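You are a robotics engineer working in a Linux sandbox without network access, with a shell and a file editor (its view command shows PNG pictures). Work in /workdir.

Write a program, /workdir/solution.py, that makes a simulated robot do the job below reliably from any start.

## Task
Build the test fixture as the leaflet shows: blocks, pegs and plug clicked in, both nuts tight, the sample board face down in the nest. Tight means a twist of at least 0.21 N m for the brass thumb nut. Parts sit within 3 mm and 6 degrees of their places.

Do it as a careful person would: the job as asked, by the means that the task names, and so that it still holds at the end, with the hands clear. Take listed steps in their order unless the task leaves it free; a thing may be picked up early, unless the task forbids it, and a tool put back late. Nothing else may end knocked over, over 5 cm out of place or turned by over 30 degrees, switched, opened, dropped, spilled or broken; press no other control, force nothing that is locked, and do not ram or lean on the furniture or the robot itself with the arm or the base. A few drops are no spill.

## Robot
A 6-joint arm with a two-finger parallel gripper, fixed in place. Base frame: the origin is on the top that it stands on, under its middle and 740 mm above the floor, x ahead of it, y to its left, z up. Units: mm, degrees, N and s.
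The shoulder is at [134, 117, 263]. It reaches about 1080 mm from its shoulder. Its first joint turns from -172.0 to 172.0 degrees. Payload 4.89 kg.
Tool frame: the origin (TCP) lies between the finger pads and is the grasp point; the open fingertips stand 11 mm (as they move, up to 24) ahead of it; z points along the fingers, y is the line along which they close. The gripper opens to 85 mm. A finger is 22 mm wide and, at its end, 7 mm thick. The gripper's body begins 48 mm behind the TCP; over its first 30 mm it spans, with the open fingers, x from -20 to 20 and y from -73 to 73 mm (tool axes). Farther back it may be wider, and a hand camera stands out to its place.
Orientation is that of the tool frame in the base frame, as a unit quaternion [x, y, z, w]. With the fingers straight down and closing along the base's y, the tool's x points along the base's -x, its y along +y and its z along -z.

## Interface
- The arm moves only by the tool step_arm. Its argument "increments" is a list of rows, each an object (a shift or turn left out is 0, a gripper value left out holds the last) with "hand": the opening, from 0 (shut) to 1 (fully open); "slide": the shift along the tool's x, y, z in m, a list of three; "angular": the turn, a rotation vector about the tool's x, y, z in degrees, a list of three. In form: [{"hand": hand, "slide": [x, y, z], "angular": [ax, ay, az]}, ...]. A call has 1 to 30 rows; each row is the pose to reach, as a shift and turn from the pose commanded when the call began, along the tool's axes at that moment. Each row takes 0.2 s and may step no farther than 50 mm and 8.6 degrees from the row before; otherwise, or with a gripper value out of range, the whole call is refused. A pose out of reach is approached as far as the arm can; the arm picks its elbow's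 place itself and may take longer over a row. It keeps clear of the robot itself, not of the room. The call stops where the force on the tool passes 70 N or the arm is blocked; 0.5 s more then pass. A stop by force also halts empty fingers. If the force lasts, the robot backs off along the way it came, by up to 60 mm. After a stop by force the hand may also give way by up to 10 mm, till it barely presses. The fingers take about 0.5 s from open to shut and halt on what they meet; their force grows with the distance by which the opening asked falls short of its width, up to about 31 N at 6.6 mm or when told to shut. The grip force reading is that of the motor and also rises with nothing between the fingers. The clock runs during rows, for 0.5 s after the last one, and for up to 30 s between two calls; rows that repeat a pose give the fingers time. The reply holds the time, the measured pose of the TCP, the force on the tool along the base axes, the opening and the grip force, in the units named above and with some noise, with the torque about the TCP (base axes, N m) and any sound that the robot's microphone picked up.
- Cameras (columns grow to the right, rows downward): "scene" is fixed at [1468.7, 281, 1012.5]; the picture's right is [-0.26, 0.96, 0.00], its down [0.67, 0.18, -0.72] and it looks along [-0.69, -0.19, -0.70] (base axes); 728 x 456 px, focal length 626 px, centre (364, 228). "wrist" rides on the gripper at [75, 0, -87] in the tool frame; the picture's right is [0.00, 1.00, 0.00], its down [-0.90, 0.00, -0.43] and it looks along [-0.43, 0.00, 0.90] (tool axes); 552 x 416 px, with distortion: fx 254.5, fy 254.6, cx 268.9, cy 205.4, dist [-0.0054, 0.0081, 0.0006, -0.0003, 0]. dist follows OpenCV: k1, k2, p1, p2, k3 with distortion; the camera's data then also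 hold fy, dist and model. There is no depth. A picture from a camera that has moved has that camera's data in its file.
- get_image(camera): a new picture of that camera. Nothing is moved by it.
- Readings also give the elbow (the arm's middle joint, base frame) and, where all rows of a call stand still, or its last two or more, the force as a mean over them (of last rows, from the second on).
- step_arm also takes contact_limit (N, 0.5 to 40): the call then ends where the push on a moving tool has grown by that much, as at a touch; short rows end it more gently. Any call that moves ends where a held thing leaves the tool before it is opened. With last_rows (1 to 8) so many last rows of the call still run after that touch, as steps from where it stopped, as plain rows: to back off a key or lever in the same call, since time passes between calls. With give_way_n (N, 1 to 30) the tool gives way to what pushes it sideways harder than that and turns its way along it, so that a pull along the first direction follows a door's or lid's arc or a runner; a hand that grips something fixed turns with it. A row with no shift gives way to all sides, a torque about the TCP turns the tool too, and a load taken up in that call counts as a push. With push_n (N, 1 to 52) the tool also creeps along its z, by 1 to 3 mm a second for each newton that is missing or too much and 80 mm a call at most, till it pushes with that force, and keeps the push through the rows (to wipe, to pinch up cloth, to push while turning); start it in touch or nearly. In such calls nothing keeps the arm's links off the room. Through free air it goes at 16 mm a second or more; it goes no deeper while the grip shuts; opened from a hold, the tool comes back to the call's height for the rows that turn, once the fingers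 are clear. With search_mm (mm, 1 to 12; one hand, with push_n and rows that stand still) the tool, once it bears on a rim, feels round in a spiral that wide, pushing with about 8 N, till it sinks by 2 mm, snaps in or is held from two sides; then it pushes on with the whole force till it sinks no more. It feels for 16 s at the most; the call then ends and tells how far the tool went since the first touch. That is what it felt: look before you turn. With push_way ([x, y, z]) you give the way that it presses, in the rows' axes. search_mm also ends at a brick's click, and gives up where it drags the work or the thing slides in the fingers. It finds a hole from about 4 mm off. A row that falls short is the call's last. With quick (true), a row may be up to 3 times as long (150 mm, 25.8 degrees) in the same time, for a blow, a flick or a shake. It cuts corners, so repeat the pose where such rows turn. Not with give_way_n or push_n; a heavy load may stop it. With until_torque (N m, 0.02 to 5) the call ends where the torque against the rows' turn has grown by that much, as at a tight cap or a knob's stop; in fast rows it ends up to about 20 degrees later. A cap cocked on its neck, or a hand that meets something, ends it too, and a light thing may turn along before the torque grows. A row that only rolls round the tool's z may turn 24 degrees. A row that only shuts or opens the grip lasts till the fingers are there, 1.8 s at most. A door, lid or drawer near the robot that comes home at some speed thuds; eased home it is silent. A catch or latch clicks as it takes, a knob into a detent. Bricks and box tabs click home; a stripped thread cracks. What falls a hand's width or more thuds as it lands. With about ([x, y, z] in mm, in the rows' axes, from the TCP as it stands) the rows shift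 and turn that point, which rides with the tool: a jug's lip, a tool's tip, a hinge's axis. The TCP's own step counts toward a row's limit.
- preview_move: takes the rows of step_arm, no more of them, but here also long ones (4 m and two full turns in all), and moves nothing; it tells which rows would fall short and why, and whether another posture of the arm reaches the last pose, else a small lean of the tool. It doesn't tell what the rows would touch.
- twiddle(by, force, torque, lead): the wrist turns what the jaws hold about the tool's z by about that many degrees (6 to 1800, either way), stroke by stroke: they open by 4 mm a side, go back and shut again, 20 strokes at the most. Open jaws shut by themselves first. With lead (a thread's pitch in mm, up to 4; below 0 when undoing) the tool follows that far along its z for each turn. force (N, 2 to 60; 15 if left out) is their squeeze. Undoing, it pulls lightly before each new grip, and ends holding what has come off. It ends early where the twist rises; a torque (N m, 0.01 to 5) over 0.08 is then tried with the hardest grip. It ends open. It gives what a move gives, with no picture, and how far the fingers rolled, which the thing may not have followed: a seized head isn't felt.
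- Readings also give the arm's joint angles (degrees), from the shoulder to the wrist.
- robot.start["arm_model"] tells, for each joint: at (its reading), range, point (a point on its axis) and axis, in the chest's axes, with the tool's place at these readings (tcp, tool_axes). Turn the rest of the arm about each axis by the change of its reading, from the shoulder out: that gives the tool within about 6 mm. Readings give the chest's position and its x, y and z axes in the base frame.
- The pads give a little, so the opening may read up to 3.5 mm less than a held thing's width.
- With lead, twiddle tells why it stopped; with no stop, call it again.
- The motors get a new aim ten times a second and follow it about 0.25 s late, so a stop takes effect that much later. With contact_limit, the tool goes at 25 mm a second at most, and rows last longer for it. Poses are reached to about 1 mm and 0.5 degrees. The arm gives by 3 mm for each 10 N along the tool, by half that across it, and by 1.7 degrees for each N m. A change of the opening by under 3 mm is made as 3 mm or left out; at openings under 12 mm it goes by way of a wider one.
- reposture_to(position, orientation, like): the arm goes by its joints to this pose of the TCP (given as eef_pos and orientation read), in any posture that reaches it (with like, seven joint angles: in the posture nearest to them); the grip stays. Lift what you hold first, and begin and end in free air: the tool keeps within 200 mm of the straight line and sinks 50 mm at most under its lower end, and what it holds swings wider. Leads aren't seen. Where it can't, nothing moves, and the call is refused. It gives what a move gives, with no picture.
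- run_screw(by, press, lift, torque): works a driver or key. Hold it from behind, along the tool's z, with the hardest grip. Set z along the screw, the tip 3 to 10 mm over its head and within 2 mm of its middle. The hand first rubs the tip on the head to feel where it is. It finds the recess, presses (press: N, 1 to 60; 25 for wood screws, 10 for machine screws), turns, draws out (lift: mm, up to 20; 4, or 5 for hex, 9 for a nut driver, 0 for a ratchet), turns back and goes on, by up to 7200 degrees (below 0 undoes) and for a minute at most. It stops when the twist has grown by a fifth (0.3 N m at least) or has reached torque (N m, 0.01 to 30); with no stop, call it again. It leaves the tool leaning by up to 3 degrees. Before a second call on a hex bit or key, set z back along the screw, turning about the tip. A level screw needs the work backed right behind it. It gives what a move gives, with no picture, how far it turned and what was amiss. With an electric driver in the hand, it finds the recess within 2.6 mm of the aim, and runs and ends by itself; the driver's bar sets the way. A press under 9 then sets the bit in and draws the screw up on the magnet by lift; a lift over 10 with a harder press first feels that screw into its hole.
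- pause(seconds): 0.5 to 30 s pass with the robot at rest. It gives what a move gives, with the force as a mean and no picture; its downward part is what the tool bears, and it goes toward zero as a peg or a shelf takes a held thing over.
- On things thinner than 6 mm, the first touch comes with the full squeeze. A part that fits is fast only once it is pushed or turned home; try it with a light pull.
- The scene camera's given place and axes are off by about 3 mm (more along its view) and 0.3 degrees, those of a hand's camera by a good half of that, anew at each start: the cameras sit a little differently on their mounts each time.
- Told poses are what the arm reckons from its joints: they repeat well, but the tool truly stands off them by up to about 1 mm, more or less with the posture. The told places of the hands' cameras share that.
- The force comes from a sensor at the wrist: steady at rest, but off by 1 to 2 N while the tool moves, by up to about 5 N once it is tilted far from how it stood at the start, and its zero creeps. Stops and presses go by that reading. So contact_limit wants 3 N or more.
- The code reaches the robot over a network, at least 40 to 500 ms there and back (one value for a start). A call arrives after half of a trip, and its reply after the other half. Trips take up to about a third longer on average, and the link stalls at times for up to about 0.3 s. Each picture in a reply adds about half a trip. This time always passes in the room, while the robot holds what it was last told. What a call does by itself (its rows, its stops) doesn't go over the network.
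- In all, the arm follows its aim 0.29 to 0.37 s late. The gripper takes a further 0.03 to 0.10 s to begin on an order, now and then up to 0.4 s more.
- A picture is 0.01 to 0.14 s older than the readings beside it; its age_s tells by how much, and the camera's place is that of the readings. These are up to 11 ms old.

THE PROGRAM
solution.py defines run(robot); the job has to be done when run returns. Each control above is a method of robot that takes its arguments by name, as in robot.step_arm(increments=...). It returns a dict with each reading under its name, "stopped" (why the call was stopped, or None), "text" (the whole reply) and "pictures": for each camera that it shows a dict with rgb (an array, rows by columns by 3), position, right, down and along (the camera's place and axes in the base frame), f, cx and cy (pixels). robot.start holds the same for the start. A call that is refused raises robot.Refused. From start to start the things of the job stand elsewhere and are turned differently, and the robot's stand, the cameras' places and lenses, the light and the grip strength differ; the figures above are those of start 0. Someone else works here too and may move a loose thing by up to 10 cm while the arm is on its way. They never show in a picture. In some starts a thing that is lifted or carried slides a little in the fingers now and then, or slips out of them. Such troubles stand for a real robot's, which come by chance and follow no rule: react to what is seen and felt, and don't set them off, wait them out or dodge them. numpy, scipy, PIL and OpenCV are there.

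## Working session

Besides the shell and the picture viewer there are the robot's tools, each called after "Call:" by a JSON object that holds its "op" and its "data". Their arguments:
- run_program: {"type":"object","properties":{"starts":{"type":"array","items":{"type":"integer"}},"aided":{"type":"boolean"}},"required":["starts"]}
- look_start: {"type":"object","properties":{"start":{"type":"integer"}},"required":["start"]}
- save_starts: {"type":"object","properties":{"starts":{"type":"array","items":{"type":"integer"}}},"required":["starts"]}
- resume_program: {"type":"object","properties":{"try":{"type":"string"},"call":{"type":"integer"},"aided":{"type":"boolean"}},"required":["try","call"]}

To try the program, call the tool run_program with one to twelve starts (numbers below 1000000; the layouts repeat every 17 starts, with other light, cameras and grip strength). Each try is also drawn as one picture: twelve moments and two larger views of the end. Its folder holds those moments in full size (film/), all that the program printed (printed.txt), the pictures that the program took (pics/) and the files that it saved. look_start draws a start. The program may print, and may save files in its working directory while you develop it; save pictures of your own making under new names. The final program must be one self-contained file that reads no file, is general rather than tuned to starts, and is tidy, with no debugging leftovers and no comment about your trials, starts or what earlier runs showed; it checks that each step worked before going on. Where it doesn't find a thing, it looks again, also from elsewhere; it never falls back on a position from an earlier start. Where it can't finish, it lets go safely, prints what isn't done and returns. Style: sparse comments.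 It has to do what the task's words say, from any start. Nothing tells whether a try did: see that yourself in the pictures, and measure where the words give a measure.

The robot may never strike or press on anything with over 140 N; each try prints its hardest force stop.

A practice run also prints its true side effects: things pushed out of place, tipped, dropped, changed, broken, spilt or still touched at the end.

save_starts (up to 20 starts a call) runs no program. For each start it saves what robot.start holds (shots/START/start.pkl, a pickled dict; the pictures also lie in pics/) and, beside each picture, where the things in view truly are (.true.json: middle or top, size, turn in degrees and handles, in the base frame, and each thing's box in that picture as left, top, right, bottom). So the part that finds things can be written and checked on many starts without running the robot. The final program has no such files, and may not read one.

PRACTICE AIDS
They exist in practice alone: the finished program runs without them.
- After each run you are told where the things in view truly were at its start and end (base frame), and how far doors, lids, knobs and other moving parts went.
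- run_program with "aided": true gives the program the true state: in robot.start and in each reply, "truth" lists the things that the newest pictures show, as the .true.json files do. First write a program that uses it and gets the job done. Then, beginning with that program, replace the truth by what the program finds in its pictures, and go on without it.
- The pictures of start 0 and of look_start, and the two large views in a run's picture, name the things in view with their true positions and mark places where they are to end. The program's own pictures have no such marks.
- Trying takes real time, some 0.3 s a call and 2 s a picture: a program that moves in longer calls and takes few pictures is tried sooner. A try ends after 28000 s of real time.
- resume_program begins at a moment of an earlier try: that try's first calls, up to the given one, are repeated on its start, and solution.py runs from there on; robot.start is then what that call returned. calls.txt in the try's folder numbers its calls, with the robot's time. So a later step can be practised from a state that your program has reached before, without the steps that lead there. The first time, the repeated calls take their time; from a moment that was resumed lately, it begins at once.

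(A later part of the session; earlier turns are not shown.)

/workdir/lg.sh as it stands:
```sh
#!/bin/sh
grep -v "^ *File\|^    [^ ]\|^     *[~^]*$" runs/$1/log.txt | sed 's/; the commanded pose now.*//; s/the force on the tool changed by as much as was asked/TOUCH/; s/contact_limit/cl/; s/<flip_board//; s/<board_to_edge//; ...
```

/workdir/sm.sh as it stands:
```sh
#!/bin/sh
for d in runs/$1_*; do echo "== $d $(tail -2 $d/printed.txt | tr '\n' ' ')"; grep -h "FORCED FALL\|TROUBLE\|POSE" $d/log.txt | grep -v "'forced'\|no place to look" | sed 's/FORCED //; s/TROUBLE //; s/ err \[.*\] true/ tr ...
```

Call:
{"op": "run_program", "data": {"starts": [103,106,107,110,112,114,117,118,120,121], "aided": true}}

```text
start 103: the program ran to its end; ended at 883 s after 264 calls; force stops 0; side effects: none; picture: runs/053_start103/film.png
truly, at the start (base frame, mm): nest plate middle [286.0, -156.0, 16.0], turned 87.0 degrees; green spring middle [441.0, -330.0, 19.0], turned 92.0 degrees; green spring middle [440.0, -290.0, 19.0], turned 92.0 degrees; green spring middle [439.0, -250.0, 19.0], turned 92.0 degrees; green spring middle [438.0, -210.0, 19.0], turned 92.0 degrees; sample board middle [262.0, -733.0, 19.0], turned 4.0 degrees; red probe block middle [390.0, -760.0, 23.0], turned 113.0 degrees; yellow probe block middle [360.0, -690.0, 23.0], turned 113.0 degrees; blue probe block middle [420.0, -830.0, 23.0], turned 113.0 degrees; coil coupler middle [405.0, -795.0, 19.0], turned 113.0 degrees; brass thumb nut middle [486.0, -161.0, 21.0], turned 92.0 degrees; brass thumb nut middle [436.0, -163.0, 21.0], turned 92.0 degrees; white guide peg middle [491.0, -328.0, 18.0], turned 92.0 degrees; white guide peg middle [490.0, -288.0, 18.0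], turned 92.0 degrees; white guide peg middle [489.0, -248.0, 18.0], turned 92.0 degrees; white guide peg middle [488.0, -208.0, 18.0], turned 92.0 degrees
truly, at the end (base frame, mm): nest plate middle [320.0, -481.0, 72.0], turned 90.0 degrees; green spring middle [370.0, -560.0, 45.0], turned 90.0 degrees; sample board middle [464.0, -515.0, 5.0], turned -32.0 degrees; red probe block middle [320.0, -509.0, 43.0], turned 90.0 degrees; yellow probe block middle [320.0, -492.0, 43.0], turned 90.0 degrees; blue probe block middle [320.0, -475.0, 43.0], turned 90.0 degrees; brass thumb nut middle [472.0, -302.0, 27.0], turned -3.0 degrees; brass thumb nut middle [436.0, -163.0, 21.0], turned 92.0 degrees; white guide peg middle [492.0, -329.0, 18.0], turned 92.0 degrees; white guide peg middle [491.0, -287.0, 18.0], turned 92.0 degrees; white guide peg middle [489.0, -248.0, 18.0], turned 92.0 degrees; white guide peg middle [488.0, -209.0, 18.0], turned 92.0 degrees; coding plug middle [375.0, -725.0, 27.0], turned 113.0 degrees; leaflet middle [86.0, -538.0, 133.0], turned 97.0 degrees; spring holder middle [464.0, -244.0, 7.0], turned 92.0 degrees; sample rest middle [262.0, -733.0, 7.0], turned 94.0 degrees
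Stopped: the nut 1 could not be fitted.
Not fitted: plug, peg 1, peg 2, peg 3, peg 4, nut 1, nut 2, board

start 106: the program ran to its end; ended at 543 s after 179 calls; force stops 0; side effects: fx blue on the floor; picture: runs/053_start106/film.png
truly, at the start (base frame, mm): nest plate middle [668.0, 387.0, 16.0], turned 20.0 degrees; green spring middle [734.0, 172.0, 19.0], turned 46.0 degrees; green spring middle [761.0, 201.0, 19.0], turned 46.0 degrees; green spring middle [789.0, 230.0, 19.0], turned 46.0 degrees; green spring middle [817.0, 259.0, 19.0], turned 46.0 degrees; sample board middle [253.0, -132.0, 19.0], turned -77.0 degrees; red probe block middle [353.0, -232.0, 23.0], turned 34.0 degrees; yellow probe block middle [416.0, -190.0, 23.0], turned 34.0 degrees; blue probe block middle [290.0, -275.0, 23.0], turned 34.0 degrees; coil coupler middle [322.0, -254.0, 19.0], turned 34.0 degrees; brass thumb nut middle [885.0, 258.0, 21.0], turned 46.0 degrees; brass thumb nut middle [849.0, 293.0, 21.0], turned 46.0 degrees; white guide peg middle [770.0, 137.0, 18.0], turned 46.0 degrees; white guide peg middle [798.0, 166.0, 18.0], turned 46.0 degrees; white guide peg middle [825.0, 195.0, 18.0], turned 46.0 degrees; white guide peg middle [853.0, 224.0, 18.0], turned 46.0 degrees
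truly, at the end (base frame, mm): nest plate middle [668.0, 387.0, 16.0], turned 20.0 degrees; green spring middle [734.0, 172.0, 19.0], turned 46.0 degrees; green spring middle [761.0, 201.0, 19.0], turned 46.0 degrees; green spring middle [789.0, 230.0, 19.0], turned 46.0 degrees; green spring middle [817.0, 259.0, 19.0], turned 46.0 degrees; sample board middle [554.0, -11.0, 5.0], turned 164.0 degrees; red probe block middle [432.0, 50.0, 43.0], turned 45.0 degrees; yellow probe block middle [444.0, 62.0, 43.0], turned 45.0 degrees; blue probe block middle [724.0, -425.0, -734.0], turned -25.0 degrees; coil coupler middle [322.0, -254.0, 19.0], turned 34.0 degrees; brass thumb nut middle [885.0, 258.0, 21.0], turned 46.0 degrees; brass thumb nut middle [849.0, 293.0, 21.0], turned 46.0 degrees; white guide peg middle [770.0, 137.0, 18.0], turned 46.0 degrees; white guide peg middle [798.0, 166.0, 18.0], turned 46.0 degrees; white guide peg middle [825.0, 195.0, 18.0], turned 46.0 degrees; white guide peg middle [853.0, 224.0, 18.0], turned 46.0 degrees
Stopped: the blue cannot be found.
Not fitted: blue, coupler, plug, spring 1, spring 2, spring 3, spring 4, peg 1, peg 2, peg 3, peg 4, nut 1, nut 2, plate, board

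start 107: the program ran to its end; ended at 1091 s after 443 calls; force stops 0; side effects: none; picture: runs/053_start107/film.png
truly, at the start (base frame, mm): nest plate middle [654.0, 379.0, 16.0], turned 73.0 degrees; green spring middle [662.0, 114.0, 19.0], turned 43.0 degrees; green spring middle [691.0, 141.0, 19.0], turned 43.0 degrees; green spring middle [720.0, 169.0, 19.0], turned 43.0 degrees; green spring middle [749.0, 196.0, 19.0], turned 43.0 degrees; sample board middle [227.0, -99.0, 19.0], turned -40.0 degrees; red probe block middle [437.0, -157.0, 23.0], turned 39.0 degrees; yellow probe block middle [496.0, -109.0, 23.0], turned 39.0 degrees; blue probe block middle [378.0, -205.0, 23.0], turned 39.0 degrees; coil coupler middle [407.0, -181.0, 19.0], turned 39.0 degrees; brass thumb nut middle [818.0, 191.0, 21.0], turned 43.0 degrees; brass thumb nut middle [784.0, 228.0, 21.0], turned 43.0 degrees; white guide peg middle [696.0, 77.0, 18.0], turned 43.0 degrees; white guide peg middle [725.0, 105.0, 18.0], turned 43.0 degrees; white guide peg middle [754.0, 132.0, 18.0], turned 43.0 degrees; white guide peg middle [783.0, 159.0, 18.0], turned 43.0 degrees
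truly, at the end (base frame, mm): nest plate middle [452.0, 70.0, 72.0], turned 45.0 degrees; green spring middle [361.0, 49.0, 45.0], turned 23.0 degrees; green spring middle [474.0, 162.0, 45.0], turned 38.0 degrees; sample board middle [452.0, 70.0, 71.0], turned 135.0 degrees; brass thumb nut middle [431.0, -21.0, 73.0], turned 19.0 degrees; brass thumb nut middle [474.0, 163.0, 73.0], turned 12.0 degrees; white guide peg middle [406.0, 75.0, 71.0], turned 45.0 degrees; white guide peg middle [457.0, 24.0, 71.0], turned -135.0 degrees; white guide peg middle [460.0, 105.0, 71.0], turned 135.0 degrees; white guide peg middle [499.0, 67.0, 71.0], turned 135.0 degrees; coding plug middle [541.0, 158.0, 47.0], turned 45.0 degrees; leaflet middle [255.0, 259.0, 133.0], turned 64.0 degrees
The fixture is built.

start 110: the program ran to its end; ended at 644 s after 203 calls; force stops 0; side effects: none; picture: runs/053_start110/film.png
truly, at the start (base frame, mm): nest plate middle [259.0, -206.0, 16.0], turned 99.0 degrees; green spring middle [425.0, -308.0, 19.0], turned 94.0 degrees; green spring middle [423.0, -268.0, 19.0], turned 94.0 degrees; green spring middle [420.0, -229.0, 19.0], turned 94.0 degrees; green spring middle [417.0, -189.0, 19.0], turned 94.0 degrees; sample board middle [157.0, -648.0, 19.0], turned -7.0 degrees; red probe block middle [367.0, -779.0, 23.0], turned 90.0 degrees; yellow probe block middle [367.0, -703.0, 23.0], turned 90.0 degrees; blue probe block middle [367.0, -855.0, 23.0], turned 90.0 degrees; coil coupler middle [367.0, -817.0, 19.0], turned 90.0 degrees; brass thumb nut middle [463.0, -138.0, 21.0], turned 94.0 degrees; brass thumb nut middle [414.0, -142.0, 21.0], turned 94.0 degrees; white guide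 peg middle [475.0, -305.0, 18.0], turned 94.0 degrees; white guide peg middle [473.0, -265.0, 18.0], turned 94.0 degrees; white guide peg middle [470.0, -225.0, 18.0], turned 94.0 degrees; white guide peg middle [467.0, -185.0, 18.0], turned 94.0 degrees
truly, at the end (base frame, mm): nest plate middle [259.0, -206.0, 16.0], turned 99.0 degrees; green spring middle [425.0, -308.0, 19.0], turned 94.0 degrees; green spring middle [423.0, -268.0, 19.0], turned 94.0 degrees; green spring middle [420.0, -229.0, 19.0], turned 94.0 degrees; green spring middle [417.0, -189.0, 19.0], turned 94.0 degrees; sample board middle [325.0, -540.0, 39.0], turned -98.0 degrees; red probe block middle [462.0, -594.0, 17.0], turned 91.0 degrees; yellow probe block middle [367.0, -703.0, 23.0], turned 90.0 degrees; blue probe block middle [367.0, -855.0, 23.0], turned 90.0 degrees; coil coupler middle [367.0, -817.0, 19.0], turned 90.0 degrees; brass thumb nut middle [463.0, -138.0, 21.0], turned 94.0 degrees; brass thumb nut middle [414.0, -142.0, 21.0], turned 94.0 degrees; white guide peg middle [475.0, -305.0, 18.0], turned 94.0 degrees; white guide peg middle [473.0, -265.0, 18.0], turned 94.0 degrees; white guide peg middle [470.0, -225.0, 18.0], turned 94.0 degrees; white guide peg middle [467.0, -185.0, 18.0], turned 94.0 degrees
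Stopped: the red could not be fitted.
Not fitted: blue, coupler, red, plug, yellow, spring 1, spring 2, spring 3, spring 4, peg 1, peg 2, peg 3, peg 4, nut 1, nut 2, plate, board

start 112: the program ran to its end; ended at 2125 s after 729 calls; force stops 0; side effects: none; picture: runs/053_start112/film.png
truly, at the start (base frame, mm): nest plate middle [625.0, 326.0, 16.0], turned 36.0 degrees; green spring middle [731.0, 171.0, 19.0], turned 46.0 degrees; green spring middle [759.0, 199.0, 19.0], turned 46.0 degrees; green spring middle [787.0, 228.0, 19.0], turned 46.0 degrees; green spring middle [815.0, 257.0, 19.0], turned 46.0 degrees; sample board middle [208.0, -147.0, 19.0], turned -58.0 degrees; red probe block middle [337.0, -210.0, 23.0], turned 63.0 degrees; yellow probe block middle [372.0, -142.0, 23.0], turned 63.0 degrees; blue probe block middle [302.0, -277.0, 23.0], turned 63.0 degrees; coil coupler middle [320.0, -243.0, 19.0], turned 63.0 degrees; brass thumb nut middle [883.0, 255.0, 21.0], turned 46.0 degrees; brass thumb nut middle [847.0, 290.0, 21.0], turned 46.0 degrees; white guide peg middle [767.0, 136.0, 18.0], turned 46.0 degrees; white guide peg middle [795.0, 164.0, 18.0], turned 46.0 degrees; white guide peg middle [822.0, 193.0, 18.0], turned 46.0 degrees; white guide peg middle [850.0, 222.0, 18.0], turned 46.0 degrees
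truly, at the end (base frame, mm): nest plate middle [453.0, 71.0, 72.0], turned 45.0 degrees; sample board middle [453.0, 71.0, 71.0], turned 135.0 degrees; blue probe block middle [456.0, 74.0, 43.0], turned 45.0 degrees; brass thumb nut middle [431.0, -21.0, 73.0], turned 18.0 degrees; brass thumb nut middle [474.0, 163.0, 73.0], turned 23.0 degrees; white guide peg middle [406.0, 75.0, 71.0], turned -45.0 degrees; white guide peg middle [457.0, 24.0, 71.0], turned -135.0 degrees; white guide peg middle [461.0, 105.0, 71.0], turned -45.0 degrees; white guide peg middle [499.0, 67.0, 71.0], turned 135.0 degrees; coding plug middle [540.0, 158.0, 47.0], turned 45.0 degrees; leaflet middle [321.0, 336.0, 133.0], turned 39.0 degrees; probe block holder middle [337.0, -210.0, 7.0], turned 63.0 degrees; sample rest middle [208.0, -147.0, 7.0], turned 32.0 degrees
The fixture is built.

start 114: the program ran to its end; ended at 1485 s after 561 calls; force stops 0; side effects: none; picture: runs/053_start114/film.png
truly, at the start (base frame, mm): nest plate middle [651.0, 398.0, 16.0], turned 50.0 degrees; green spring middle [711.0, 247.0, 19.0], turned 27.0 degrees; green spring middle [746.0, 265.0, 19.0], turned 27.0 degrees; green spring middle [782.0, 283.0, 19.0], turned 27.0 degrees; green spring middle [818.0, 301.0, 19.0], turned 27.0 degrees; sample board middle [271.0, -79.0, 19.0], turned -61.0 degrees; red probe block middle [393.0, -177.0, 23.0], turned 64.0 degrees; yellow probe block middle [427.0, -109.0, 23.0], turned 64.0 degrees; blue probe block middle [359.0, -245.0, 23.0], turned 64.0 degrees; coil coupler middle [376.0, -211.0, 19.0], turned 64.0 degrees; brass thumb nut middle [882.0, 277.0, 21.0], turned 27.0 degrees; brass thumb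 nut middle [860.0, 322.0, 21.0], turned 27.0 degrees; white guide peg middle [733.0, 202.0, 18.0], turned 27.0 degrees; white guide peg middle [769.0, 220.0, 18.0], turned 27.0 degrees; white guide peg middle [805.0, 238.0, 18.0], turned 27.0 degrees; white guide peg middle [840.0, 256.0, 18.0], turned 27.0 degrees
truly, at the end (base frame, mm): nest plate middle [452.0, 70.0, 72.0], turned 45.0 degrees; green spring middle [361.0, 49.0, 45.0], turned 45.0 degrees; green spring middle [474.0, 163.0, 45.0], turned 45.0 degrees; sample board middle [453.0, 70.0, 71.0], turned 135.0 degrees; brass thumb nut middle [431.0, -21.0, 73.0], turned -39.0 degrees; brass thumb nut middle [474.0, 163.0, 73.0], turned 19.0 degrees; white guide peg middle [406.0, 74.0, 71.0], turned 135.0 degrees; white guide peg middle [456.0, 24.0, 71.0], turned 136.0 degrees; white guide peg middle [460.0, 105.0, 71.0], turned -45.0 degrees; white guide peg middle [499.0, 66.0, 71.0], turned 135.0 degrees; coding plug middle [540.0, 158.0, 47.0], turned 45.0 degrees; leaflet middle [308.0, 251.0, 133.0], turned 55.0 degrees
The fixture is built.

start 117: the program ran to its end; ended at 1115 s after 473 calls; force stops 0; side effects: none; picture: runs/053_start117/film.png
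truly, at the start (base frame, mm): nest plate middle [640.0, 324.0, 16.0], turned 44.0 degrees; green spring middle [636.0, 89.0, 19.0], turned 45.0 degrees; green spring middle [664.0, 118.0, 19.0], turned 45.0 degrees; green spring middle [693.0, 146.0, 19.0], turned 45.0 degrees; green spring middle [721.0, 174.0, 19.0], turned 45.0 degrees; sample board middle [238.0, -26.0, 19.0], turned -78.0 degrees; red probe block middle [320.0, -201.0, 23.0], turned 42.0 degrees; yellow probe block middle [376.0, -149.0, 23.0], turned 42.0 degrees; blue probe block middle [264.0, -252.0, 23.0], turned 42.0 degrees; coil coupler middle [292.0, -226.0, 19.0], turned 42.0 degrees; brass thumb nut middle [790.0, 171.0, 21.0], turned 45.0 degrees; brass thumb nut middle [755.0, 207.0, 21.0], turned 45.0 degrees; white guide peg middle [671.0, 54.0, 18.0], turned 45.0 degrees; white guide peg middle [699.0, 82.0, 18.0], turned 45.0 degrees; white guide peg middle [728.0, 110.0, 18.0], turned 45.0 degrees; white guide peg middle [756.0, 138.0, 18.0], turned 45.0 degrees
truly, at the end (base frame, mm): nest plate middle [452.0, 70.0, 72.0], turned 45.0 degrees; green spring middle [361.0, 49.0, 45.0], turned 45.0 degrees; green spring middle [474.0, 163.0, 45.0], turned 45.0 degrees; sample board middle [453.0, 70.0, 71.0], turned 135.0 degrees; yellow probe block middle [444.0, 62.0, 43.0], turned 45.0 degrees; brass thumb nut middle [431.0, -21.0, 73.0], turned 20.0 degrees; brass thumb nut middle [474.0, 163.0, 73.0], turned 39.0 degrees; white guide peg middle [406.0, 75.0, 71.0], turned -45.0 degrees; white guide peg middle [456.0, 24.0, 71.0], turned -134.0 degrees; white guide peg middle [460.0, 105.0, 71.0], turned 135.0 degrees; white guide peg middle [499.0, 66.0, 71.0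], turned -45.0 degrees; coding plug middle [540.0, 159.0, 47.0], turned 45.0 degrees; leaflet middle [335.0, 302.0, 133.0], turned 41.0 degrees
The fixture is built.

start 118: the program ran to its end; ended at 1488 s after 604 calls; force stops 0; side effects: none; picture: runs/053_start118/film.png
truly, at the start (base frame, mm): nest plate middle [668.0, 325.0, 16.0], turned 61.0 degrees; green spring middle [666.0, 113.0, 19.0], turned 46.0 degrees; green spring middle [694.0, 141.0, 19.0], turned 46.0 degrees; green spring middle [722.0, 170.0, 19.0], turned 46.0 degrees; green spring middle [749.0, 199.0, 19.0], turned 46.0 degrees; sample board middle [278.0, -53.0, 19.0], turned -39.0 degrees; red probe block middle [390.0, -195.0, 23.0], turned 39.0 degrees; yellow probe block middle [449.0, -148.0, 23.0], turned 39.0 degrees; blue probe block middle [331.0, -243.0, 23.0], turned 39.0 degrees; coil coupler middle [360.0, -219.0, 19.0], turned 39.0 degrees; brass thumb nut middle [818.0, 199.0, 21.0], turned 46.0 degrees; brass thumb nut middle [782.0, 233.0, 21.0], turned 46.0 degrees; white guide peg middle [703.0, 78.0, 18.0], turned 46.0 degrees; white guide peg middle [730.0, 107.0, 18.0], turned 46.0 degrees; white guide peg middle [758.0, 136.0, 18.0], turned 46.0 degrees; white guide peg middle [785.0, 165.0, 18.0], turned 46.0 degrees
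truly, at the end (base frame, mm): nest plate middle [452.0, 70.0, 72.0], turned 45.0 degrees; green spring middle [432.0, -21.0, 45.0], turned 45.0 degrees; green spring middle [361.0, 49.0, 45.0], turned 44.0 degrees; green spring middle [544.0, 92.0, 45.0], turned 49.0 degrees; green spring middle [474.0, 163.0, 45.0], turned 45.0 degrees; sample board middle [452.0, 70.0, 71.0], turned 135.0 degrees; brass thumb nut middle [431.0, -21.0, 73.0], turned 1.0 degrees; brass thumb nut middle [474.0, 163.0, 73.0], turned 20.0 degrees; white guide peg middle [406.0, 74.0, 71.0], turned -45.0 degrees; white guide peg middle [456.0, 24.0, 71.0], turned -134.0 degrees; white guide peg middle [460.0, 105.0, 71.0], turned 135.0 degrees; white guide peg middle [499.0, 66.0, 71.0], turned 135.0 degrees; coding plug middle [540.0, 158.0, 47.0], turned 45.0 degrees; leaflet middle [227.0, 308.0, 133.0], turned 33.0 degrees
The fixture is built.

start 120: the program ran to its end; ended at 1826 s after 661 calls; force stops 3, the hardest at 92 N; side effects: none; picture: runs/053_start120/film.png
truly, at the start (base frame, mm): nest plate middle [286.0, -156.0, 16.0], turned 87.0 degrees; green spring middle [441.0, -330.0, 19.0], turned 92.0 degrees; green spring middle [440.0, -290.0, 19.0], turned 92.0 degrees; green spring middle [439.0, -250.0, 19.0], turned 92.0 degrees; green spring middle [438.0, -210.0, 19.0], turned 92.0 degrees; sample board middle [262.0, -733.0, 19.0], turned 4.0 degrees; red probe block middle [390.0, -760.0, 23.0], turned 113.0 degrees; yellow probe block middle [360.0, -690.0, 23.0], turned 113.0 degrees; blue probe block middle [420.0, -830.0, 23.0], turned 113.0 degrees; coil coupler middle [405.0, -795.0, 19.0], turned 113.0 degrees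; brass thumb nut middle [486.0, -161.0, 21.0], turned 92.0 degrees; brass thumb nut middle [436.0, -163.0, 21.0], turned 92.0 degrees; white guide peg middle [491.0, -328.0, 18.0], turned 92.0 degrees; white guide peg middle [490.0, -288.0, 18.0], turned 92.0 degrees; white guide peg middle [489.0, -248.0, 18.0], turned 92.0 degrees; white guide peg middle [488.0, -208.0, 18.0], turned 92.0 degrees
truly, at the end (base frame, mm): nest plate middle [321.0, -480.0, 72.0], turned 90.0 degrees; green spring middle [370.0, -560.0, 45.0], turned 100.0 degrees; sample board middle [321.0, -480.0, 71.0], turned 178.0 degrees; brass thumb nut middle [370.0, -560.0, 73.0], turned 66.0 degrees; brass thumb nut middle [270.0, -400.0, 73.0], turned 65.0 degrees; white guide peg middle [284.0, -510.0, 71.0], turned 89.0 degrees; white guide peg middle [357.0, -510.0, 71.0], turned -90.0 degrees; white guide peg middle [302.0, -450.0, 71.0], turned -179.0 degrees; white guide peg middle [357.0, -450.0, 71.0], turned 0.0 degrees; coding plug middle [320.0, -356.0, 47.0], turned 90.0 degrees; leaflet middle [86.0, -538.0, 133.0], turned 97.0 degrees; sample rest middle [262.0, -733.0, 7.0], turned 94.0 degrees; spring holder middle [464.0, -244.0, 7.0], turned 92.0 degrees; probe block holder middle [390.0, -760.0, 7.0], turned 113.0 degrees
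The fixture is built.

start 121: the program ran to its end; ended at 933 s after 386 calls; force stops 0; side effects: none; picture: runs/053_start121/film.png
truly, at the start (base frame, mm): nest plate middle [622.0, 418.0, 16.0], turned 53.0 degrees; green spring middle [710.0, 179.0, 19.0], turned 63.0 degrees; green spring middle [728.0, 215.0, 19.0], turned 63.0 degrees; green spring middle [746.0, 251.0, 19.0], turned 63.0 degrees; green spring middle [764.0, 286.0, 19.0], turned 63.0 degrees; sample board middle [205.0, -106.0, 19.0], turned -22.0 degrees; red probe block middle [302.0, -199.0, 23.0], turned 64.0 degrees; yellow probe block middle [335.0, -131.0, 23.0], turned 64.0 degrees; blue probe block middle [269.0, -268.0, 23.0], turned 64.0 degrees; coil coupler middle [286.0, -234.0, 19.0], turned 64.0 degrees; brass thumb nut middle [830.0, 306.0, 21.0], turned 63.0 degrees; brass thumb nut middle [785.0, 328.0, 21.0], turned 63.0 degrees; white guide peg middle [754.0, 157.0, 18.0], turned 63.0 degrees; white guide peg middle [772.0, 192.0, 18.0], turned 63.0 degrees; white guide peg middle [790.0, 228.0, 18.0], turned 63.0 degrees; white guide peg middle [808.0, 264.0, 18.0], turned 63.0 degrees
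truly, at the end (base frame, mm): nest plate middle [452.0, 70.0, 72.0], turned 45.0 degrees; green spring middle [361.0, 49.0, 45.0], turned 45.0 degrees; green spring middle [545.0, 92.0, 45.0], turned 45.0 degrees; green spring middle [474.0, 163.0, 45.0], turned 45.0 degrees; sample board middle [452.0, 69.0, 71.0], turned 134.0 degrees; yellow probe block middle [444.0, 62.0, 43.0], turned 45.0 degrees; brass thumb nut middle [431.0, -21.0, 73.0], turned 5.0 degrees; brass thumb nut middle [474.0, 163.0, 73.0], turned 19.0 degrees; white guide peg middle [406.0, 74.0, 71.0], turned 45.0 degrees; white guide peg middle [456.0, 24.0, 71.0], turned 45.0 degrees; white guide peg middle [460.0, 105.0, 71.0], turned 135.0 degrees; white guide peg middle [499.0, 66.0, 71.0], turned 135.0 degrees; coding plug middle [540.0, 158.0, 47.0], turned 45.0 degrees; leaflet middle [287.0, 306.0, 133.0], turned 61.0 degrees
The fixture is built.
```

```bash
cd /workdir && ./sm.sh 053 100 | cut -c1-2600
```

```text
== runs/053_start103 Stopped: the nut 1 could not be fitted. Not fitted: plug, peg 1, peg 2, peg 3, peg 4, nut 1, nut 2, board 
FALL nut 1 0.41|POSE nut 3 q1.28 [ 473. -302.   27.] tilt 90 true tilt 90|POSE nut 3 q0.10 [ 403. -400.   15.] tilt 111 true tilt 90|POSE nut 3 q-0.24 [ 321. -325.   14.] tilt 60 true tilt 90|POSE nut 3 q0.56 [ 386. -431.  -10.] tilt 61 true tilt 90|POSE nut 3 q1.91 [ 313. -495.   48.] tilt 90 true tilt 90|Cramped ('no room to take the nut 1',) plan<fetch<regrasp|Cramped ('no room to take the nut 1',) plan<fetch<regrasp|Cramped ('no room to take the nut 1',) plan<fetch<regrasp|Cramped ('no room to take the nut 1',) regrasp|Cramped ('no room to take the nut 1',) plan<fetch<regrasp|Cramped ('no room to take the nut 1',) plan<fetch<regrasp|Cramped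 ('no room to take the nut 1',) plan<fetch<regrasp|Cramped ('no room to take the nut 1',) regrasp|POSE nut 3 q1.74 [ 314. -495.   43.] tilt 96 true tilt 90|Cramped ('no room to take the nut 1',) plan<fetch<regrasp|Cramped ('no room to take the nut 1',) plan<fetch<regrasp|Cramped ('no room to take the nut 1',) plan<fetch<regrasp|Cramped ('no room to take the nut 1',) regrasp|Cramped ('no room to take the nut 1',) plan<fetch<regrasp|Cramped ('no room to take the nut 1',) plan<fetch<regrasp|Cramped ('no room to take the nut 1',) plan<fetch<regrasp|Cramped ('no room to take the nut 1',) regrasp|POSE nut 3 q1.72 [ 317. -495.   48.] tilt 90 true tilt 90|Cramped ('no room to take the nut 1',) plan<fetch<regrasp|Cramped ('no room to take the nut 1',) plan<fetch<regrasp|Cramped ('no room to take the nut 1',) plan<fetch<regrasp|Cramped ('no room to take the nut 1',) regrasp|Cramped ('no room to take the nut 1',) plan<fetch<regrasp|Cramped ('no room to take the nut 1',) plan<fetch<regrasp|Cramped ('no room to take the nut 1',) plan<fetch<regrasp|Cramped ('no room to take the nut 1',) regrasp|POSE nut 3 q1.71 [ 314. -495.   48.] tilt 90 true tilt 90|Cramped ('no room to take the nut 1',) plan<fetch<regrasp|Cramped ('no room to take the nut 1',) plan<fetch<regrasp|Cramped ('no room to take the nut 1',) plan<fetch<regrasp|Cramped ('no room to take the nut 1',) regrasp|Cramped ('no room to take the nut 1',) plan<fetch<regrasp|Cramped ('no room to take the nut 1',) plan<fetch<regrasp|Cramped ('no room to take the nut 1',) plan<fetch<regrasp|Cramped ('no room to take the nut 1',) regrasp|POSE nut 3 q1.84 [ 316. -495.   43.] tilt 95 true tilt 90|Cramped ('no room to take the nut 1',) plan<fetch<regrasp|Cramped ('no room to take the nut 1',) plan<fetch<regrasp|Cramped ('no room to take the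 nut 1',) plan<fetch<regrasp|Cramped ('no room to take the nut 1',) regrasp|Cramped ('no room to take the nut 1',) plan<fetch<regrasp|Cramped ('no 
== runs/053_start106 Stopped: the blue cannot be found. Not fitted: blue, coupler, plug, spring 1, spring 2, spring 3, spring 4, peg 1, peg 2, peg 3, peg 4, nut 1, nut 2, plate, board 
FALL red 0.89|POSE red 3 q2.59 [430.  28.  51.] tilt 0 true tilt 0|FALL blue 0.62|POSE blue 3 q-1.00 [246.  89. -15.] tilt 93 true tilt 90|POSE blue 3 q-0.98 [276. 108. -24.] tilt 91 true tilt 90|POSE blue 3 q-0.95 [245. 186.  22.] tilt 102 true tilt 90|POSE blue 3 q-0.98 [221.  67.   8.] tilt 94 true tilt 90|Trouble ('out of reach',) travel<look<overview<survey<locate|Stuck ('the blue cannot be found',) locate|
== runs/053_start107 The fixture is built. 
FALL yellow 0.46|POSE yellow 3 q1.71 [519.  -3.   6.] tilt 90 true tilt 90|POSE yellow 3 q2.63 [624. 220.  17.] tilt 0 true tilt 0|Lost ('the plate is not where it was',) fetch|POSE plate 3 q2.67 [681. 438.  16.] tilt 0 true tilt 0|FALL nut 2 0.50|Lost ('it left the fingers',) screw_on|POSE nut 3 q2.68 [782. 227.  20.] tilt 0 true tilt 0|
== runs/053_start110 Stopped: the red could not be fitted. Not fitted: blue, coupler, red, plug, yellow, spring 1, spring 2, spring 3, spring 4, peg 1, peg 2, peg 3, peg 4, nut 1, nut 2, plate, board 
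FALL board 0.59|POSE board 3 q2.30 [ 323. -541.   39.] tilt 175 true tilt 174|Cramped ('no room to take the red',) plan<fetch<click_in|POSE red 3 q2.75 [ 462. -643.   17.] tilt 0 true tilt 0|Cramped ('no room to take the red',) plan<fetch<click_in|POSE red 3 q2.68 [ 460. -553.   17.] tilt 0 true tilt 0|Cramped ('no room to take the red',) plan<fetch<click_in|POSE red 3 q2.74 [ 461. -612.   17.] tilt 0 true tilt 0|Cramped ('no room to take the red',) plan<fetch<click_in|POSE red 3 q2.69 [ 460. -553.   17.] tilt 0 true tilt 0|Cramped ('no room to take the red',) plan<fetch<click_in|POSE red 3 q2.73 [ 461. -613.   17.] tilt 0 true tilt 0|Cramped ('no room to take the red',) plan<fetch<click_in|POSE red 3 q2.74 [ 461. -552.   17.] tilt 0 true tilt 0|Cramped ('no room to take the red',) plan<fetch<click_in|POSE red 3 q2.70 [ 461. -612.   17.] tilt 0 true tilt 0|Cramped ('no room to take the red',) plan<fetch<click_in|POSE red 3 q2.73 [ 461. -553.   17.] tilt 0 true tilt 0|Cramped ('no room to take the red',) plan<fetch<click_in|FALL red 0.67|Trouble ('the red could not be fitted',) |
== runs/053_start112 The fixture is built. 
FALL spring 1 0.90|POSE spring 3 q2.16 [459. -20.  45.] tilt 0 true tilt 0|FALL spring 4 0.73|POSE spring 3 q2.75 [599. 184.  11.] tilt 0 true tilt 0|Lost ('it left the fingers',) travel<carry<click_in|POSE peg 3 q2.03 [647. 126.   7.] tilt 90 true tilt 90|Cramped ('no room to take the peg 1',) plan<fetch<regrasp|POSE peg 3 q1.85 [ 482. -102.    7.] tilt 90 true tilt 90|POSE peg 3 q1.96 [644. 203.  12.] tilt 0 true tilt 0|FALL peg 1 0.66|POSE peg 3 q1.78 [546.   5.  14.] tilt 9 true tilt 0|Lost ('the peg 1 was not gripped',) take<fetch<regrasp|POSE peg 3 q1.65 [542.  -5.  23.] tilt 54 true tilt 0|Lost ('the peg 1 is not where it was',) fetch<regrasp|POSE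 peg 3 q1.81 [544.  -4.  25.] tilt 55 true tilt 0|Lost ('the peg 1 is not where it was',) fetch<regrasp|POSE peg 3 q1.34 [549.  -9.  31.] tilt 35 true tilt 0|POSE peg 3 q1.48 [546.   3.  12.] tilt 107 true tilt 0|Cramped ('no room to take the peg 1',) plan<fetch<regrasp|Lost ('the peg 1 is not where it was',) fetch<regrasp|POSE peg 3 q1.90 [543.  -1.  20.] tilt 58 true tilt 0|Lost ('the peg 1 is not where it was',) fetch<regrasp|POSE peg 3 q2.02 [549.  -4.  28.] tilt 38 true tilt 0|Lost ('the peg 1 is not where it was',) fetch<regrasp|POSE peg 3 q1.69 [548.  -9.  34.] tilt 119 true tilt 0|POSE peg 3 q1.31 [542.  -7.  28.] tilt 79 true tilt 0|POSE peg 3 q2.08 [568.  22.  12.] tilt 180 true tilt 0|Cramped ('no room to take the peg 1',) plan<fetch<regrasp|Cramped ('no room to take the peg 1',) plan<fetch<regrasp|Cramped ('no room to take the peg 1',) plan<fetch<regrasp|Cramped ('no room to take the peg 1',) regrasp|Cramped ('no room to take the peg 1',) plan<fetch<regrasp|Cramped ('no room to take the peg 1',) plan<fetch<regrasp|Cramped ('no room to take the peg 1',) plan<fetch<regrasp|Cramped ('no room to take the peg 1',) regrasp|POSE peg 3 q1.92 [547.  -1.  23.] tilt 52 true tilt 0|Lost ('the peg 1 is not where it was',) fetch<regrasp|POSE peg 3 q1.65 [542.  -2.  22.] tilt 59 true tilt 0|Lost ('the peg 1 is not where it was',) fetch<regrasp|POSE peg 3 q1.15 [549.  -8.  31.] tilt 36 true tilt 0|POSE peg 3 q1.75 [558.   4.  29.] tilt 103 true tilt 0|POSE peg 3 q0.76 [528. -20.  14.] tilt 172 true tilt 0|POSE peg 3 q0.55 [430. -28.  73.] tilt 90 true tilt 0|POSE peg 3 q1.83 [703. 428.   7.] tilt 90 true tilt 90|POSE peg 3 q2.01 [652.  69.  12.] tilt 0 true tilt 0|FALL peg 4 0.95|POSE peg 3 q2.09 [489.  81.  73.] tilt 90 true tilt 90|Cramped ('no room to take the peg 4',) plan<fetch<regrasp|Cramped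 ('no room to take the peg 4',) plan<fetch<regrasp|Cramped ('no room to take the peg 4',) plan<fetch<regrasp|Cram
== runs/053_start114 The fixture is built. 
FALL board 0.43|POSE board 3 q1.78 [368. -60.  14.] tilt 17 true tilt 16|FALL blue 0.58|POSE blue 3 q1.82 [382. -37.  23.] tilt 61 true tilt 61|POSE blue 3 q2.38 [670.  91.  17.] tilt 0 true tilt 0|FALL spring 3 0.47|POSE spring 3 q2.14 [596. 158.   8.] tilt 90 true tilt 90|Cramped ('no room to take the spring 3',) plan<fetch<regrasp|Cramped ('no room to take the spring 3',) plan<fetch<regrasp|Cramped ('no room to take the spring 3',) regrasp|Cramped ('no room to take the spring 3',) plan<fetch<regrasp|Cramped ('no room to take the spring 3',) plan<fetch<regrasp|Cramped ('no room to take the spring 3',) regrasp|POSE spring 3 q2.43 [603. 163.   8.] tilt 90 true tilt 90|Cramped ('no room to take the spring 3',) plan<fetch<regrasp|POSE spring 3 q2.73 [606. 239.   8.] tilt 90 true tilt 90|POSE spring 3 q2.82 [638. 164.  11.] tilt 0 true tilt 0|FALL peg 1 0.53|POSE peg 3 q1.91 [580. 226.   7.] tilt 90 true tilt 90|POSE peg 3 q2.06 [648.  69.  12.] tilt 0 true tilt 0|FALL peg 3 0.43|POSE peg 3 q2.02 [698. 172.  12.] tilt 0 true tilt 0|
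== runs/053_start117 The fixture is built. 
FALL nut 2 0.99|POSE nut 3 q2.56 [473. 163.  80.] tilt 1 true tilt 0|POSE nut 3 q3.13 [571. 274.   8.] tilt 0 true tilt 0|
== runs/053_start118 The fixture is built. 
Lost ('it left the fingers',) flip_board|POSE board 3 q1.81 [500.  21.  39.] tilt 0 true tilt 0|FALL board 0.94|POSE board 3 q1.80 [501.  20.  39.] tilt 0 true tilt 0|FALL yellow 0.88|POSE yellow 3 q2.58 [481.  77.  40.] tilt 90 true tilt 90|POSE yellow 3 q2.76 [626.  48.  17.] tilt 0 true tilt 0|Lost ('it left the fingers',) fetch<click_in|POSE blue 3 q2.07 [ 329. -243.   23.] tilt 0 true tilt 0|FALL spring 2 0.95|POSE spring 3 q1.88 [360.  49.  45.] tilt 0 true tilt 0|FALL spring 3 0.39|POSE spring 3 q2.76 [674. 143.  24.] tilt 0 true tilt 0|Lost ('it left the fingers',) travel<carry<lower|POSE plate 3 q2.69 [550. 124.  55.] tilt 9 true tilt 9|FALL nut 1 0.61|POSE nut 3 q3.43 [609.  11.   8.] tilt 0 true tilt 0|Lost ('it left the fingers',) fetch<click_in|POSE peg 3 q1.83 [785. 165.  18.] tilt 0 true tilt 0|
== runs/053_start120 The fixture is built. 
FALL board 0.57|POSE board 3 q1.51 [ 339. -626.    5.] tilt 175 true tilt 170|FALL spring 2 0.35|POSE spring 3 q2.11 [ 416. -467.    8.] tilt 90 true tilt 90|Cramped ('no room to take the spring 2',) plan<fetch<regrasp|Cramped ('no room to take the spring 2',) plan<fetch<regrasp|Cramped ('no room to take the spring 2',) regrasp|Cramped ('no room to take the spring 2',) plan<fetch<regrasp|Cramped ('no room to take the spring 2',) plan<fetch<regrasp|Cramped ('no room to take the spring 2',) regrasp|POSE spring 3 q2.48 [ 428. -461.    8.] tilt 90 true tilt 90|POSE spring 3 q2.75 [ 460. -733.   11.] tilt 0 true tilt 0|FALL spring 3 0.46|POSE spring 3 q2.62 [ 422. -301.   24.] tilt 0 true tilt 0|Lost ('the plate was not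 gripped',) take<fetch|POSE plate 3 q2.54 [290. -79.  16.] tilt 0 true tilt 0|Bump ('the hand ran into something',) grasp<take<fetch|POSE plate 3 q0.93 [303. -77. 111.] tilt 22 true tilt 0|POSE plate 3 q0.97 [301. -78. 107.] tilt 20 true tilt 0|Bump ('the hand ran into something',) travel<look<look_round<locate|POSE plate 3 q0.65 [328. -91. 124.] tilt 19 true tilt 18|Bump ('the hand ran into something',) travel<look<look_round<locate|POSE plate 3 q2.48 [330. -41.  16.] tilt 0 true tilt 0|Cramped ('no room to take the board',) plan<fetch<lay_in_nest|Cramped ('no room to take the board',) plan<fetch<regrasp|Cramped ('no room to take the board',) plan<fetch<regrasp|Cramped ('no room to take the board',) regrasp|POSE board 3 q2.16 [ 388. -619.    5.] tilt 175 true tilt 174|Cramped ('no room to take the board',) plan<fetch<lay_in_nest|POSE board 3 q2.35 [ 461. -641.    5.] tilt 175 true tilt 174|Lost ('it left the fingers',) fetch<lay_in_nest|POSE board 3 q2.42 [ 461. -642.    5.] tilt 175 true tilt 174|Lost ('it left the fingers',) travel<carry<lower<lay_in_nest|POSE board 3 q2.22 [ 400. -650.    8.] tilt 172 true tilt 171|POSE board 3 q2.38 [ 461. -644.    5.] tilt 175 true tilt 174|
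== runs/053_start121 The fixture is built. 
FALL peg 2 0.56|POSE peg 3 q2.04 [620.  70.  12.] tilt 0 true tilt 0|
```

```bash
cd /workdir && ./lg.sh 053_start120 230 | grep -n "plate was not gripped" ; ./lg.sh 053_start120 230 | awk '/plan plate/{c++} c>=1' | head -70
```

```text
334:TROUBLE Lost ('the plate was not gripped',) take<fetch<thread_on
      plan plate 10 w14 cost 0.0 lean 0->0 goal tilt 0  0.5s
217 t585 order<travel<fetch 17  [283.0,-206.8,111.6] F [0.6,0.1,0.5] tq [-0.03,0.09,0.01] o 26.7 g 0.1 
218 PIC 050_fetch_ 
      fit fit_flat<confirm<fetch<thread_on [ 0.32  0.37 -0.02] 0.80
      climb confirm<fetch<thread_on plate q2.58 [-0.   0.4  0.   0.   0.  -0.1]
219 t588 order<take<fetch 2  [283.4,-205.9,73.4] F [0.4,-0.1,0.5] tq [0.01,0.05,0.02] o 23.9 g 0.1 
220 t590 order<settle<take<fetch 4 {'cl': 8} [283.1,-205.4,41.2] F [0.3,0.5,0.6] tq [-0.08,0.05,0.03] o 23.9 g 0.0 
221 t592 order<settle<take<fetch 2  [282.9,-206.9,40.3] F [0.3,0.3,0.2] tq [-0.05,0.05,0.02] o 23.9 g 0.1 
222 t593 order<grasp<take<fetch 3  [282.9,-206.9,40.2] F [0.1,0.3,0.2] tq [-0.05,0.03,0.03] o 0.0 g 20.4 
223 t595 order<so<take<fetch 1  [282.9,-206.8,40.2] F [0.2,0.7,0.5] tq [-0.1,0.03,0.02] o 23.9 g 0.1 
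TROUBLE Lost ('the plate was not gripped',) take<fetch<thread_on
224 t597 order<back_off<recover 6  [282.9,-206.8,90.5] F [0.1,0.1,-0.3] tq [-0.01,0.02,0.0] o 23.9 g 0.0 
225 t604 order<travel<look<look_round<locate 28  [361.8,-169.6,201.8] F [0.7,-0.1,0.2] tq [-0.02,0.11,0.02] o 0.0 g 21.3 
226 t606 order<travel<look<look_round<locate 6  [370.7,-157.1,226.4] F [0.6,-0.3,-0.2] tq [0.01,0.13,0.0] o 0.0 g 21.1 
227 PIC 051_look_ 
228 t613 order<travel<look<look_round<locate 28  [281.4,-207.9,223.7] F [0.7,-0.7,0.2] tq [0.1,0.08,0.07] o 0.0 g 20.5 
229 t617 order<travel<look<look_round<locate 18  [242.5,-231.8,225.5] F [0.7,0.0,0.3] tq [0.01,0.07,0.06] o 0.0 g 21.3 
230 PIC 052_look_ 
TROUBLE Trouble ('no place to look from',) look<look_round<locate
TROUBLE Trouble ('no place to look from',) look<look_round<locate
TROUBLE Trouble ('no place to look from',) look<look_round<locate
231 t624 order<travel<look<look_round<locate 28  [307.7,-121.3,243.0] F [0.3,0.0,-0.3] tq [-0.02,0.07,0.02] o 0.0 g 20.7 
232 t627 order<travel<look<look_round<locate 11  [328.3,-82.9,226.4] F [-0.5,0.6,0.2] tq [-0.12,-0.05,0.05] o 0.0 g 21.0 
233 PIC 053_look_ 
      match spots<locate [294.95 -78.39] 90 0.69
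      match spots<locate [303.95 -75.39] 90 0.52
      match spots<locate [324.95 -69.39] 100 0.25
234 t631 order<travel<look<look_round<locate 13  [368.1,-79.2,204.7] F [0.3,-0.2,0.3] tq [-0.01,0.06,0.02] o 0.0 g 21.1 
235 PIC 054_look_ 
236 t638 order<travel<look<look_round<locate 28  [283.1,-125.7,209.5] F [1.3,-0.4,0.2] tq [0.07,0.16,0.09] o 0.0 g 21.0 
237 t643 order<travel<look<look_round<locate 19  [257.0,-143.0,204.1] F [0.3,0.1,0.5] tq [-0.01,0.04,0.04] o 0.0 g 20.4 
238 PIC 055_look_ 
TROUBLE Trouble ('no place to look from',) look<look_round<locate
TROUBLE Trouble ('no place to look from',) look<look_round<locate
TROUBLE Trouble ('no place to look from',) look<look_round<locate
239 t650 order<travel<look<look_round<locate 28  [299.8,-60.9,194.8] F [0.6,0.3,0.1] tq [-0.06,0.11,0.03] o 0.0 g 21.2 
240 t653 order<travel<look<look_round<locate 13  [330.9,-15.0,204.5] F [-0.5,0.8,-0.2] tq [-0.15,-0.03,0.05] o 0.0 g 20.8 
241 PIC 056_look_ 
POSE plate 3 q2.54 [290. -79.  16.] tilt 0 err [0.4 0.4 0. ] true tilt 0 32s
      fit fit_flat<identify<locate [0.13 0.08 0.1 ] 0.85
      fit identify<locate [ 0.04  0.32 -0.47 -0.32 -0.19 -0.12] 0.85
      plan plate 10 w14 cost 10.0 lean 10->10 goal tilt 0  0.3s
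242 t672 order<travel<fetch 13  [304.7,-129.1,108.9] F [0.9,0.3,0.0] tq [-0.06,0.15,0.04] o 26.0 g 0.0 
243 PIC 057_fetch_ 
      fit fit_flat<confirm<fetch<thread_on [-0.29 -0.47 -0.08] 0.77
      climb confirm<fetch<thread_on plate q2.62 [-0.3 -0.   0.   0.   0.   0.1]
244 t674 order<take<fetch 2  [298.1,-129.5,71.9] F [0.6,-0.2,0.0] tq [0.01,0.09,0.02] o 22.9 g 0.1 
245 t676 order<settle<take<fetch 4 {'cl': 8} [292.5,-129.4,41.0] F [0.3,-0.3,0.6] tq [0.03,0.04,0.02] o 22.9 g 0.1 
246 t678 order<settle<take<fetch 2  [292.9,-129.2,40.2] F [0.0,0.0,3.8] tq [0.05,0.11,0.04] o 23.2 g 0.1 
247 t680 order<grasp<take<fetch 3  [293.4,-129.4,40.7] F [-0.1,1.7,10.1] tq [0.06,-0.03,-0.11] o 12.7 g 26.4 stops so far: 1,the hardest at 70 N; stopped in row 3: the force on the tool passed its limit at 70 N (the readings are f
TROUBLE Bump ('the hand ran into something',) grasp<take<fetch<thread_on
248 t682 order<back_off<recover 6  [301.2,-130.5,89.8] F [0.8,0.1,-3.3] tq [-0.19,0.13,0.02] o 12.7 g 25.9 stops so far: 1,the hardest at 70 N
249 t685 order<travel<look<look_round<locate 10  [375.1,-79.2,226.5] F [0.4,-0.1,-3.4] tq [-0.18,0.06,0.02] o 12.7 g 26.0 stops so far: 1,the hardest at 70 N
250 PIC 058_look_ 
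251 t692 order<travel<look<look_round<locate 28  [280.1,-134.7,230.5] F [1.5,-0.5,-2.8] tq [0.14,0.09,0.11] o 12.7 g 25.8 stops so far: 1,the hardest at 70 N
252 t696 order<travel<look<look_round<locate 19  [247.2,-153.4,225.6] F [1.0,-0.2,-2.5] tq [0.06,0.3,0.1] o 12.7 g 25.3 stops so far: 1,the hardest at 70 N
253 PIC 059_look_ 
TROUBLE Trouble ('no place to look from',) look<look_round<locate
TROUBLE Trouble ('no place to look from',) look<look_round<locate
TROUBLE Trouble ('no place to look from',) look<look_round<locate
254 t703 order<travel<look<look_round<locate 28  [301.4,-59.3,217.1] F [0.1,0.1,-2.8] tq [0.04,-0.17,0.02] o 12.7 g 25.3 stops so far: 1,the hardest at 70 N
255 t706 order<travel<look<look_round<locate 13  [332.5,-4.7,226.5] F [0.0,0.7,-2.9] tq [-0.16,-0.14,0.02] o 12.7 g 25.9 stops so far: 1,the hardest at 70 N
256 PIC 060_look_ 
      match spots<locate [203.25 -94.  ] -120 0.15
      match spots<locate [272.25 -67.  ] 150 0.31
      match spots<locate [278.25 -91.  ] 150 0.32
POSE plate 3 q0.93 [303. -77. 111.] tilt 22 err [13.3  2.1 94.7] true tilt 0 33s
POSE plate 3 q0.97 [301. -78. 107.] tilt 20 err [10.6  1.4 90.8] true tilt 0 38s
257 t740 order<travel<look<overview<survey 13  [312.4,-173.2,344.2] F [0.6,0.9,-3.5] tq [-0.3,0.09,0.01] o 12.7 g 25.5 stops so far: 1,the hardest at 70 N
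258 PIC 061_look_ 
```

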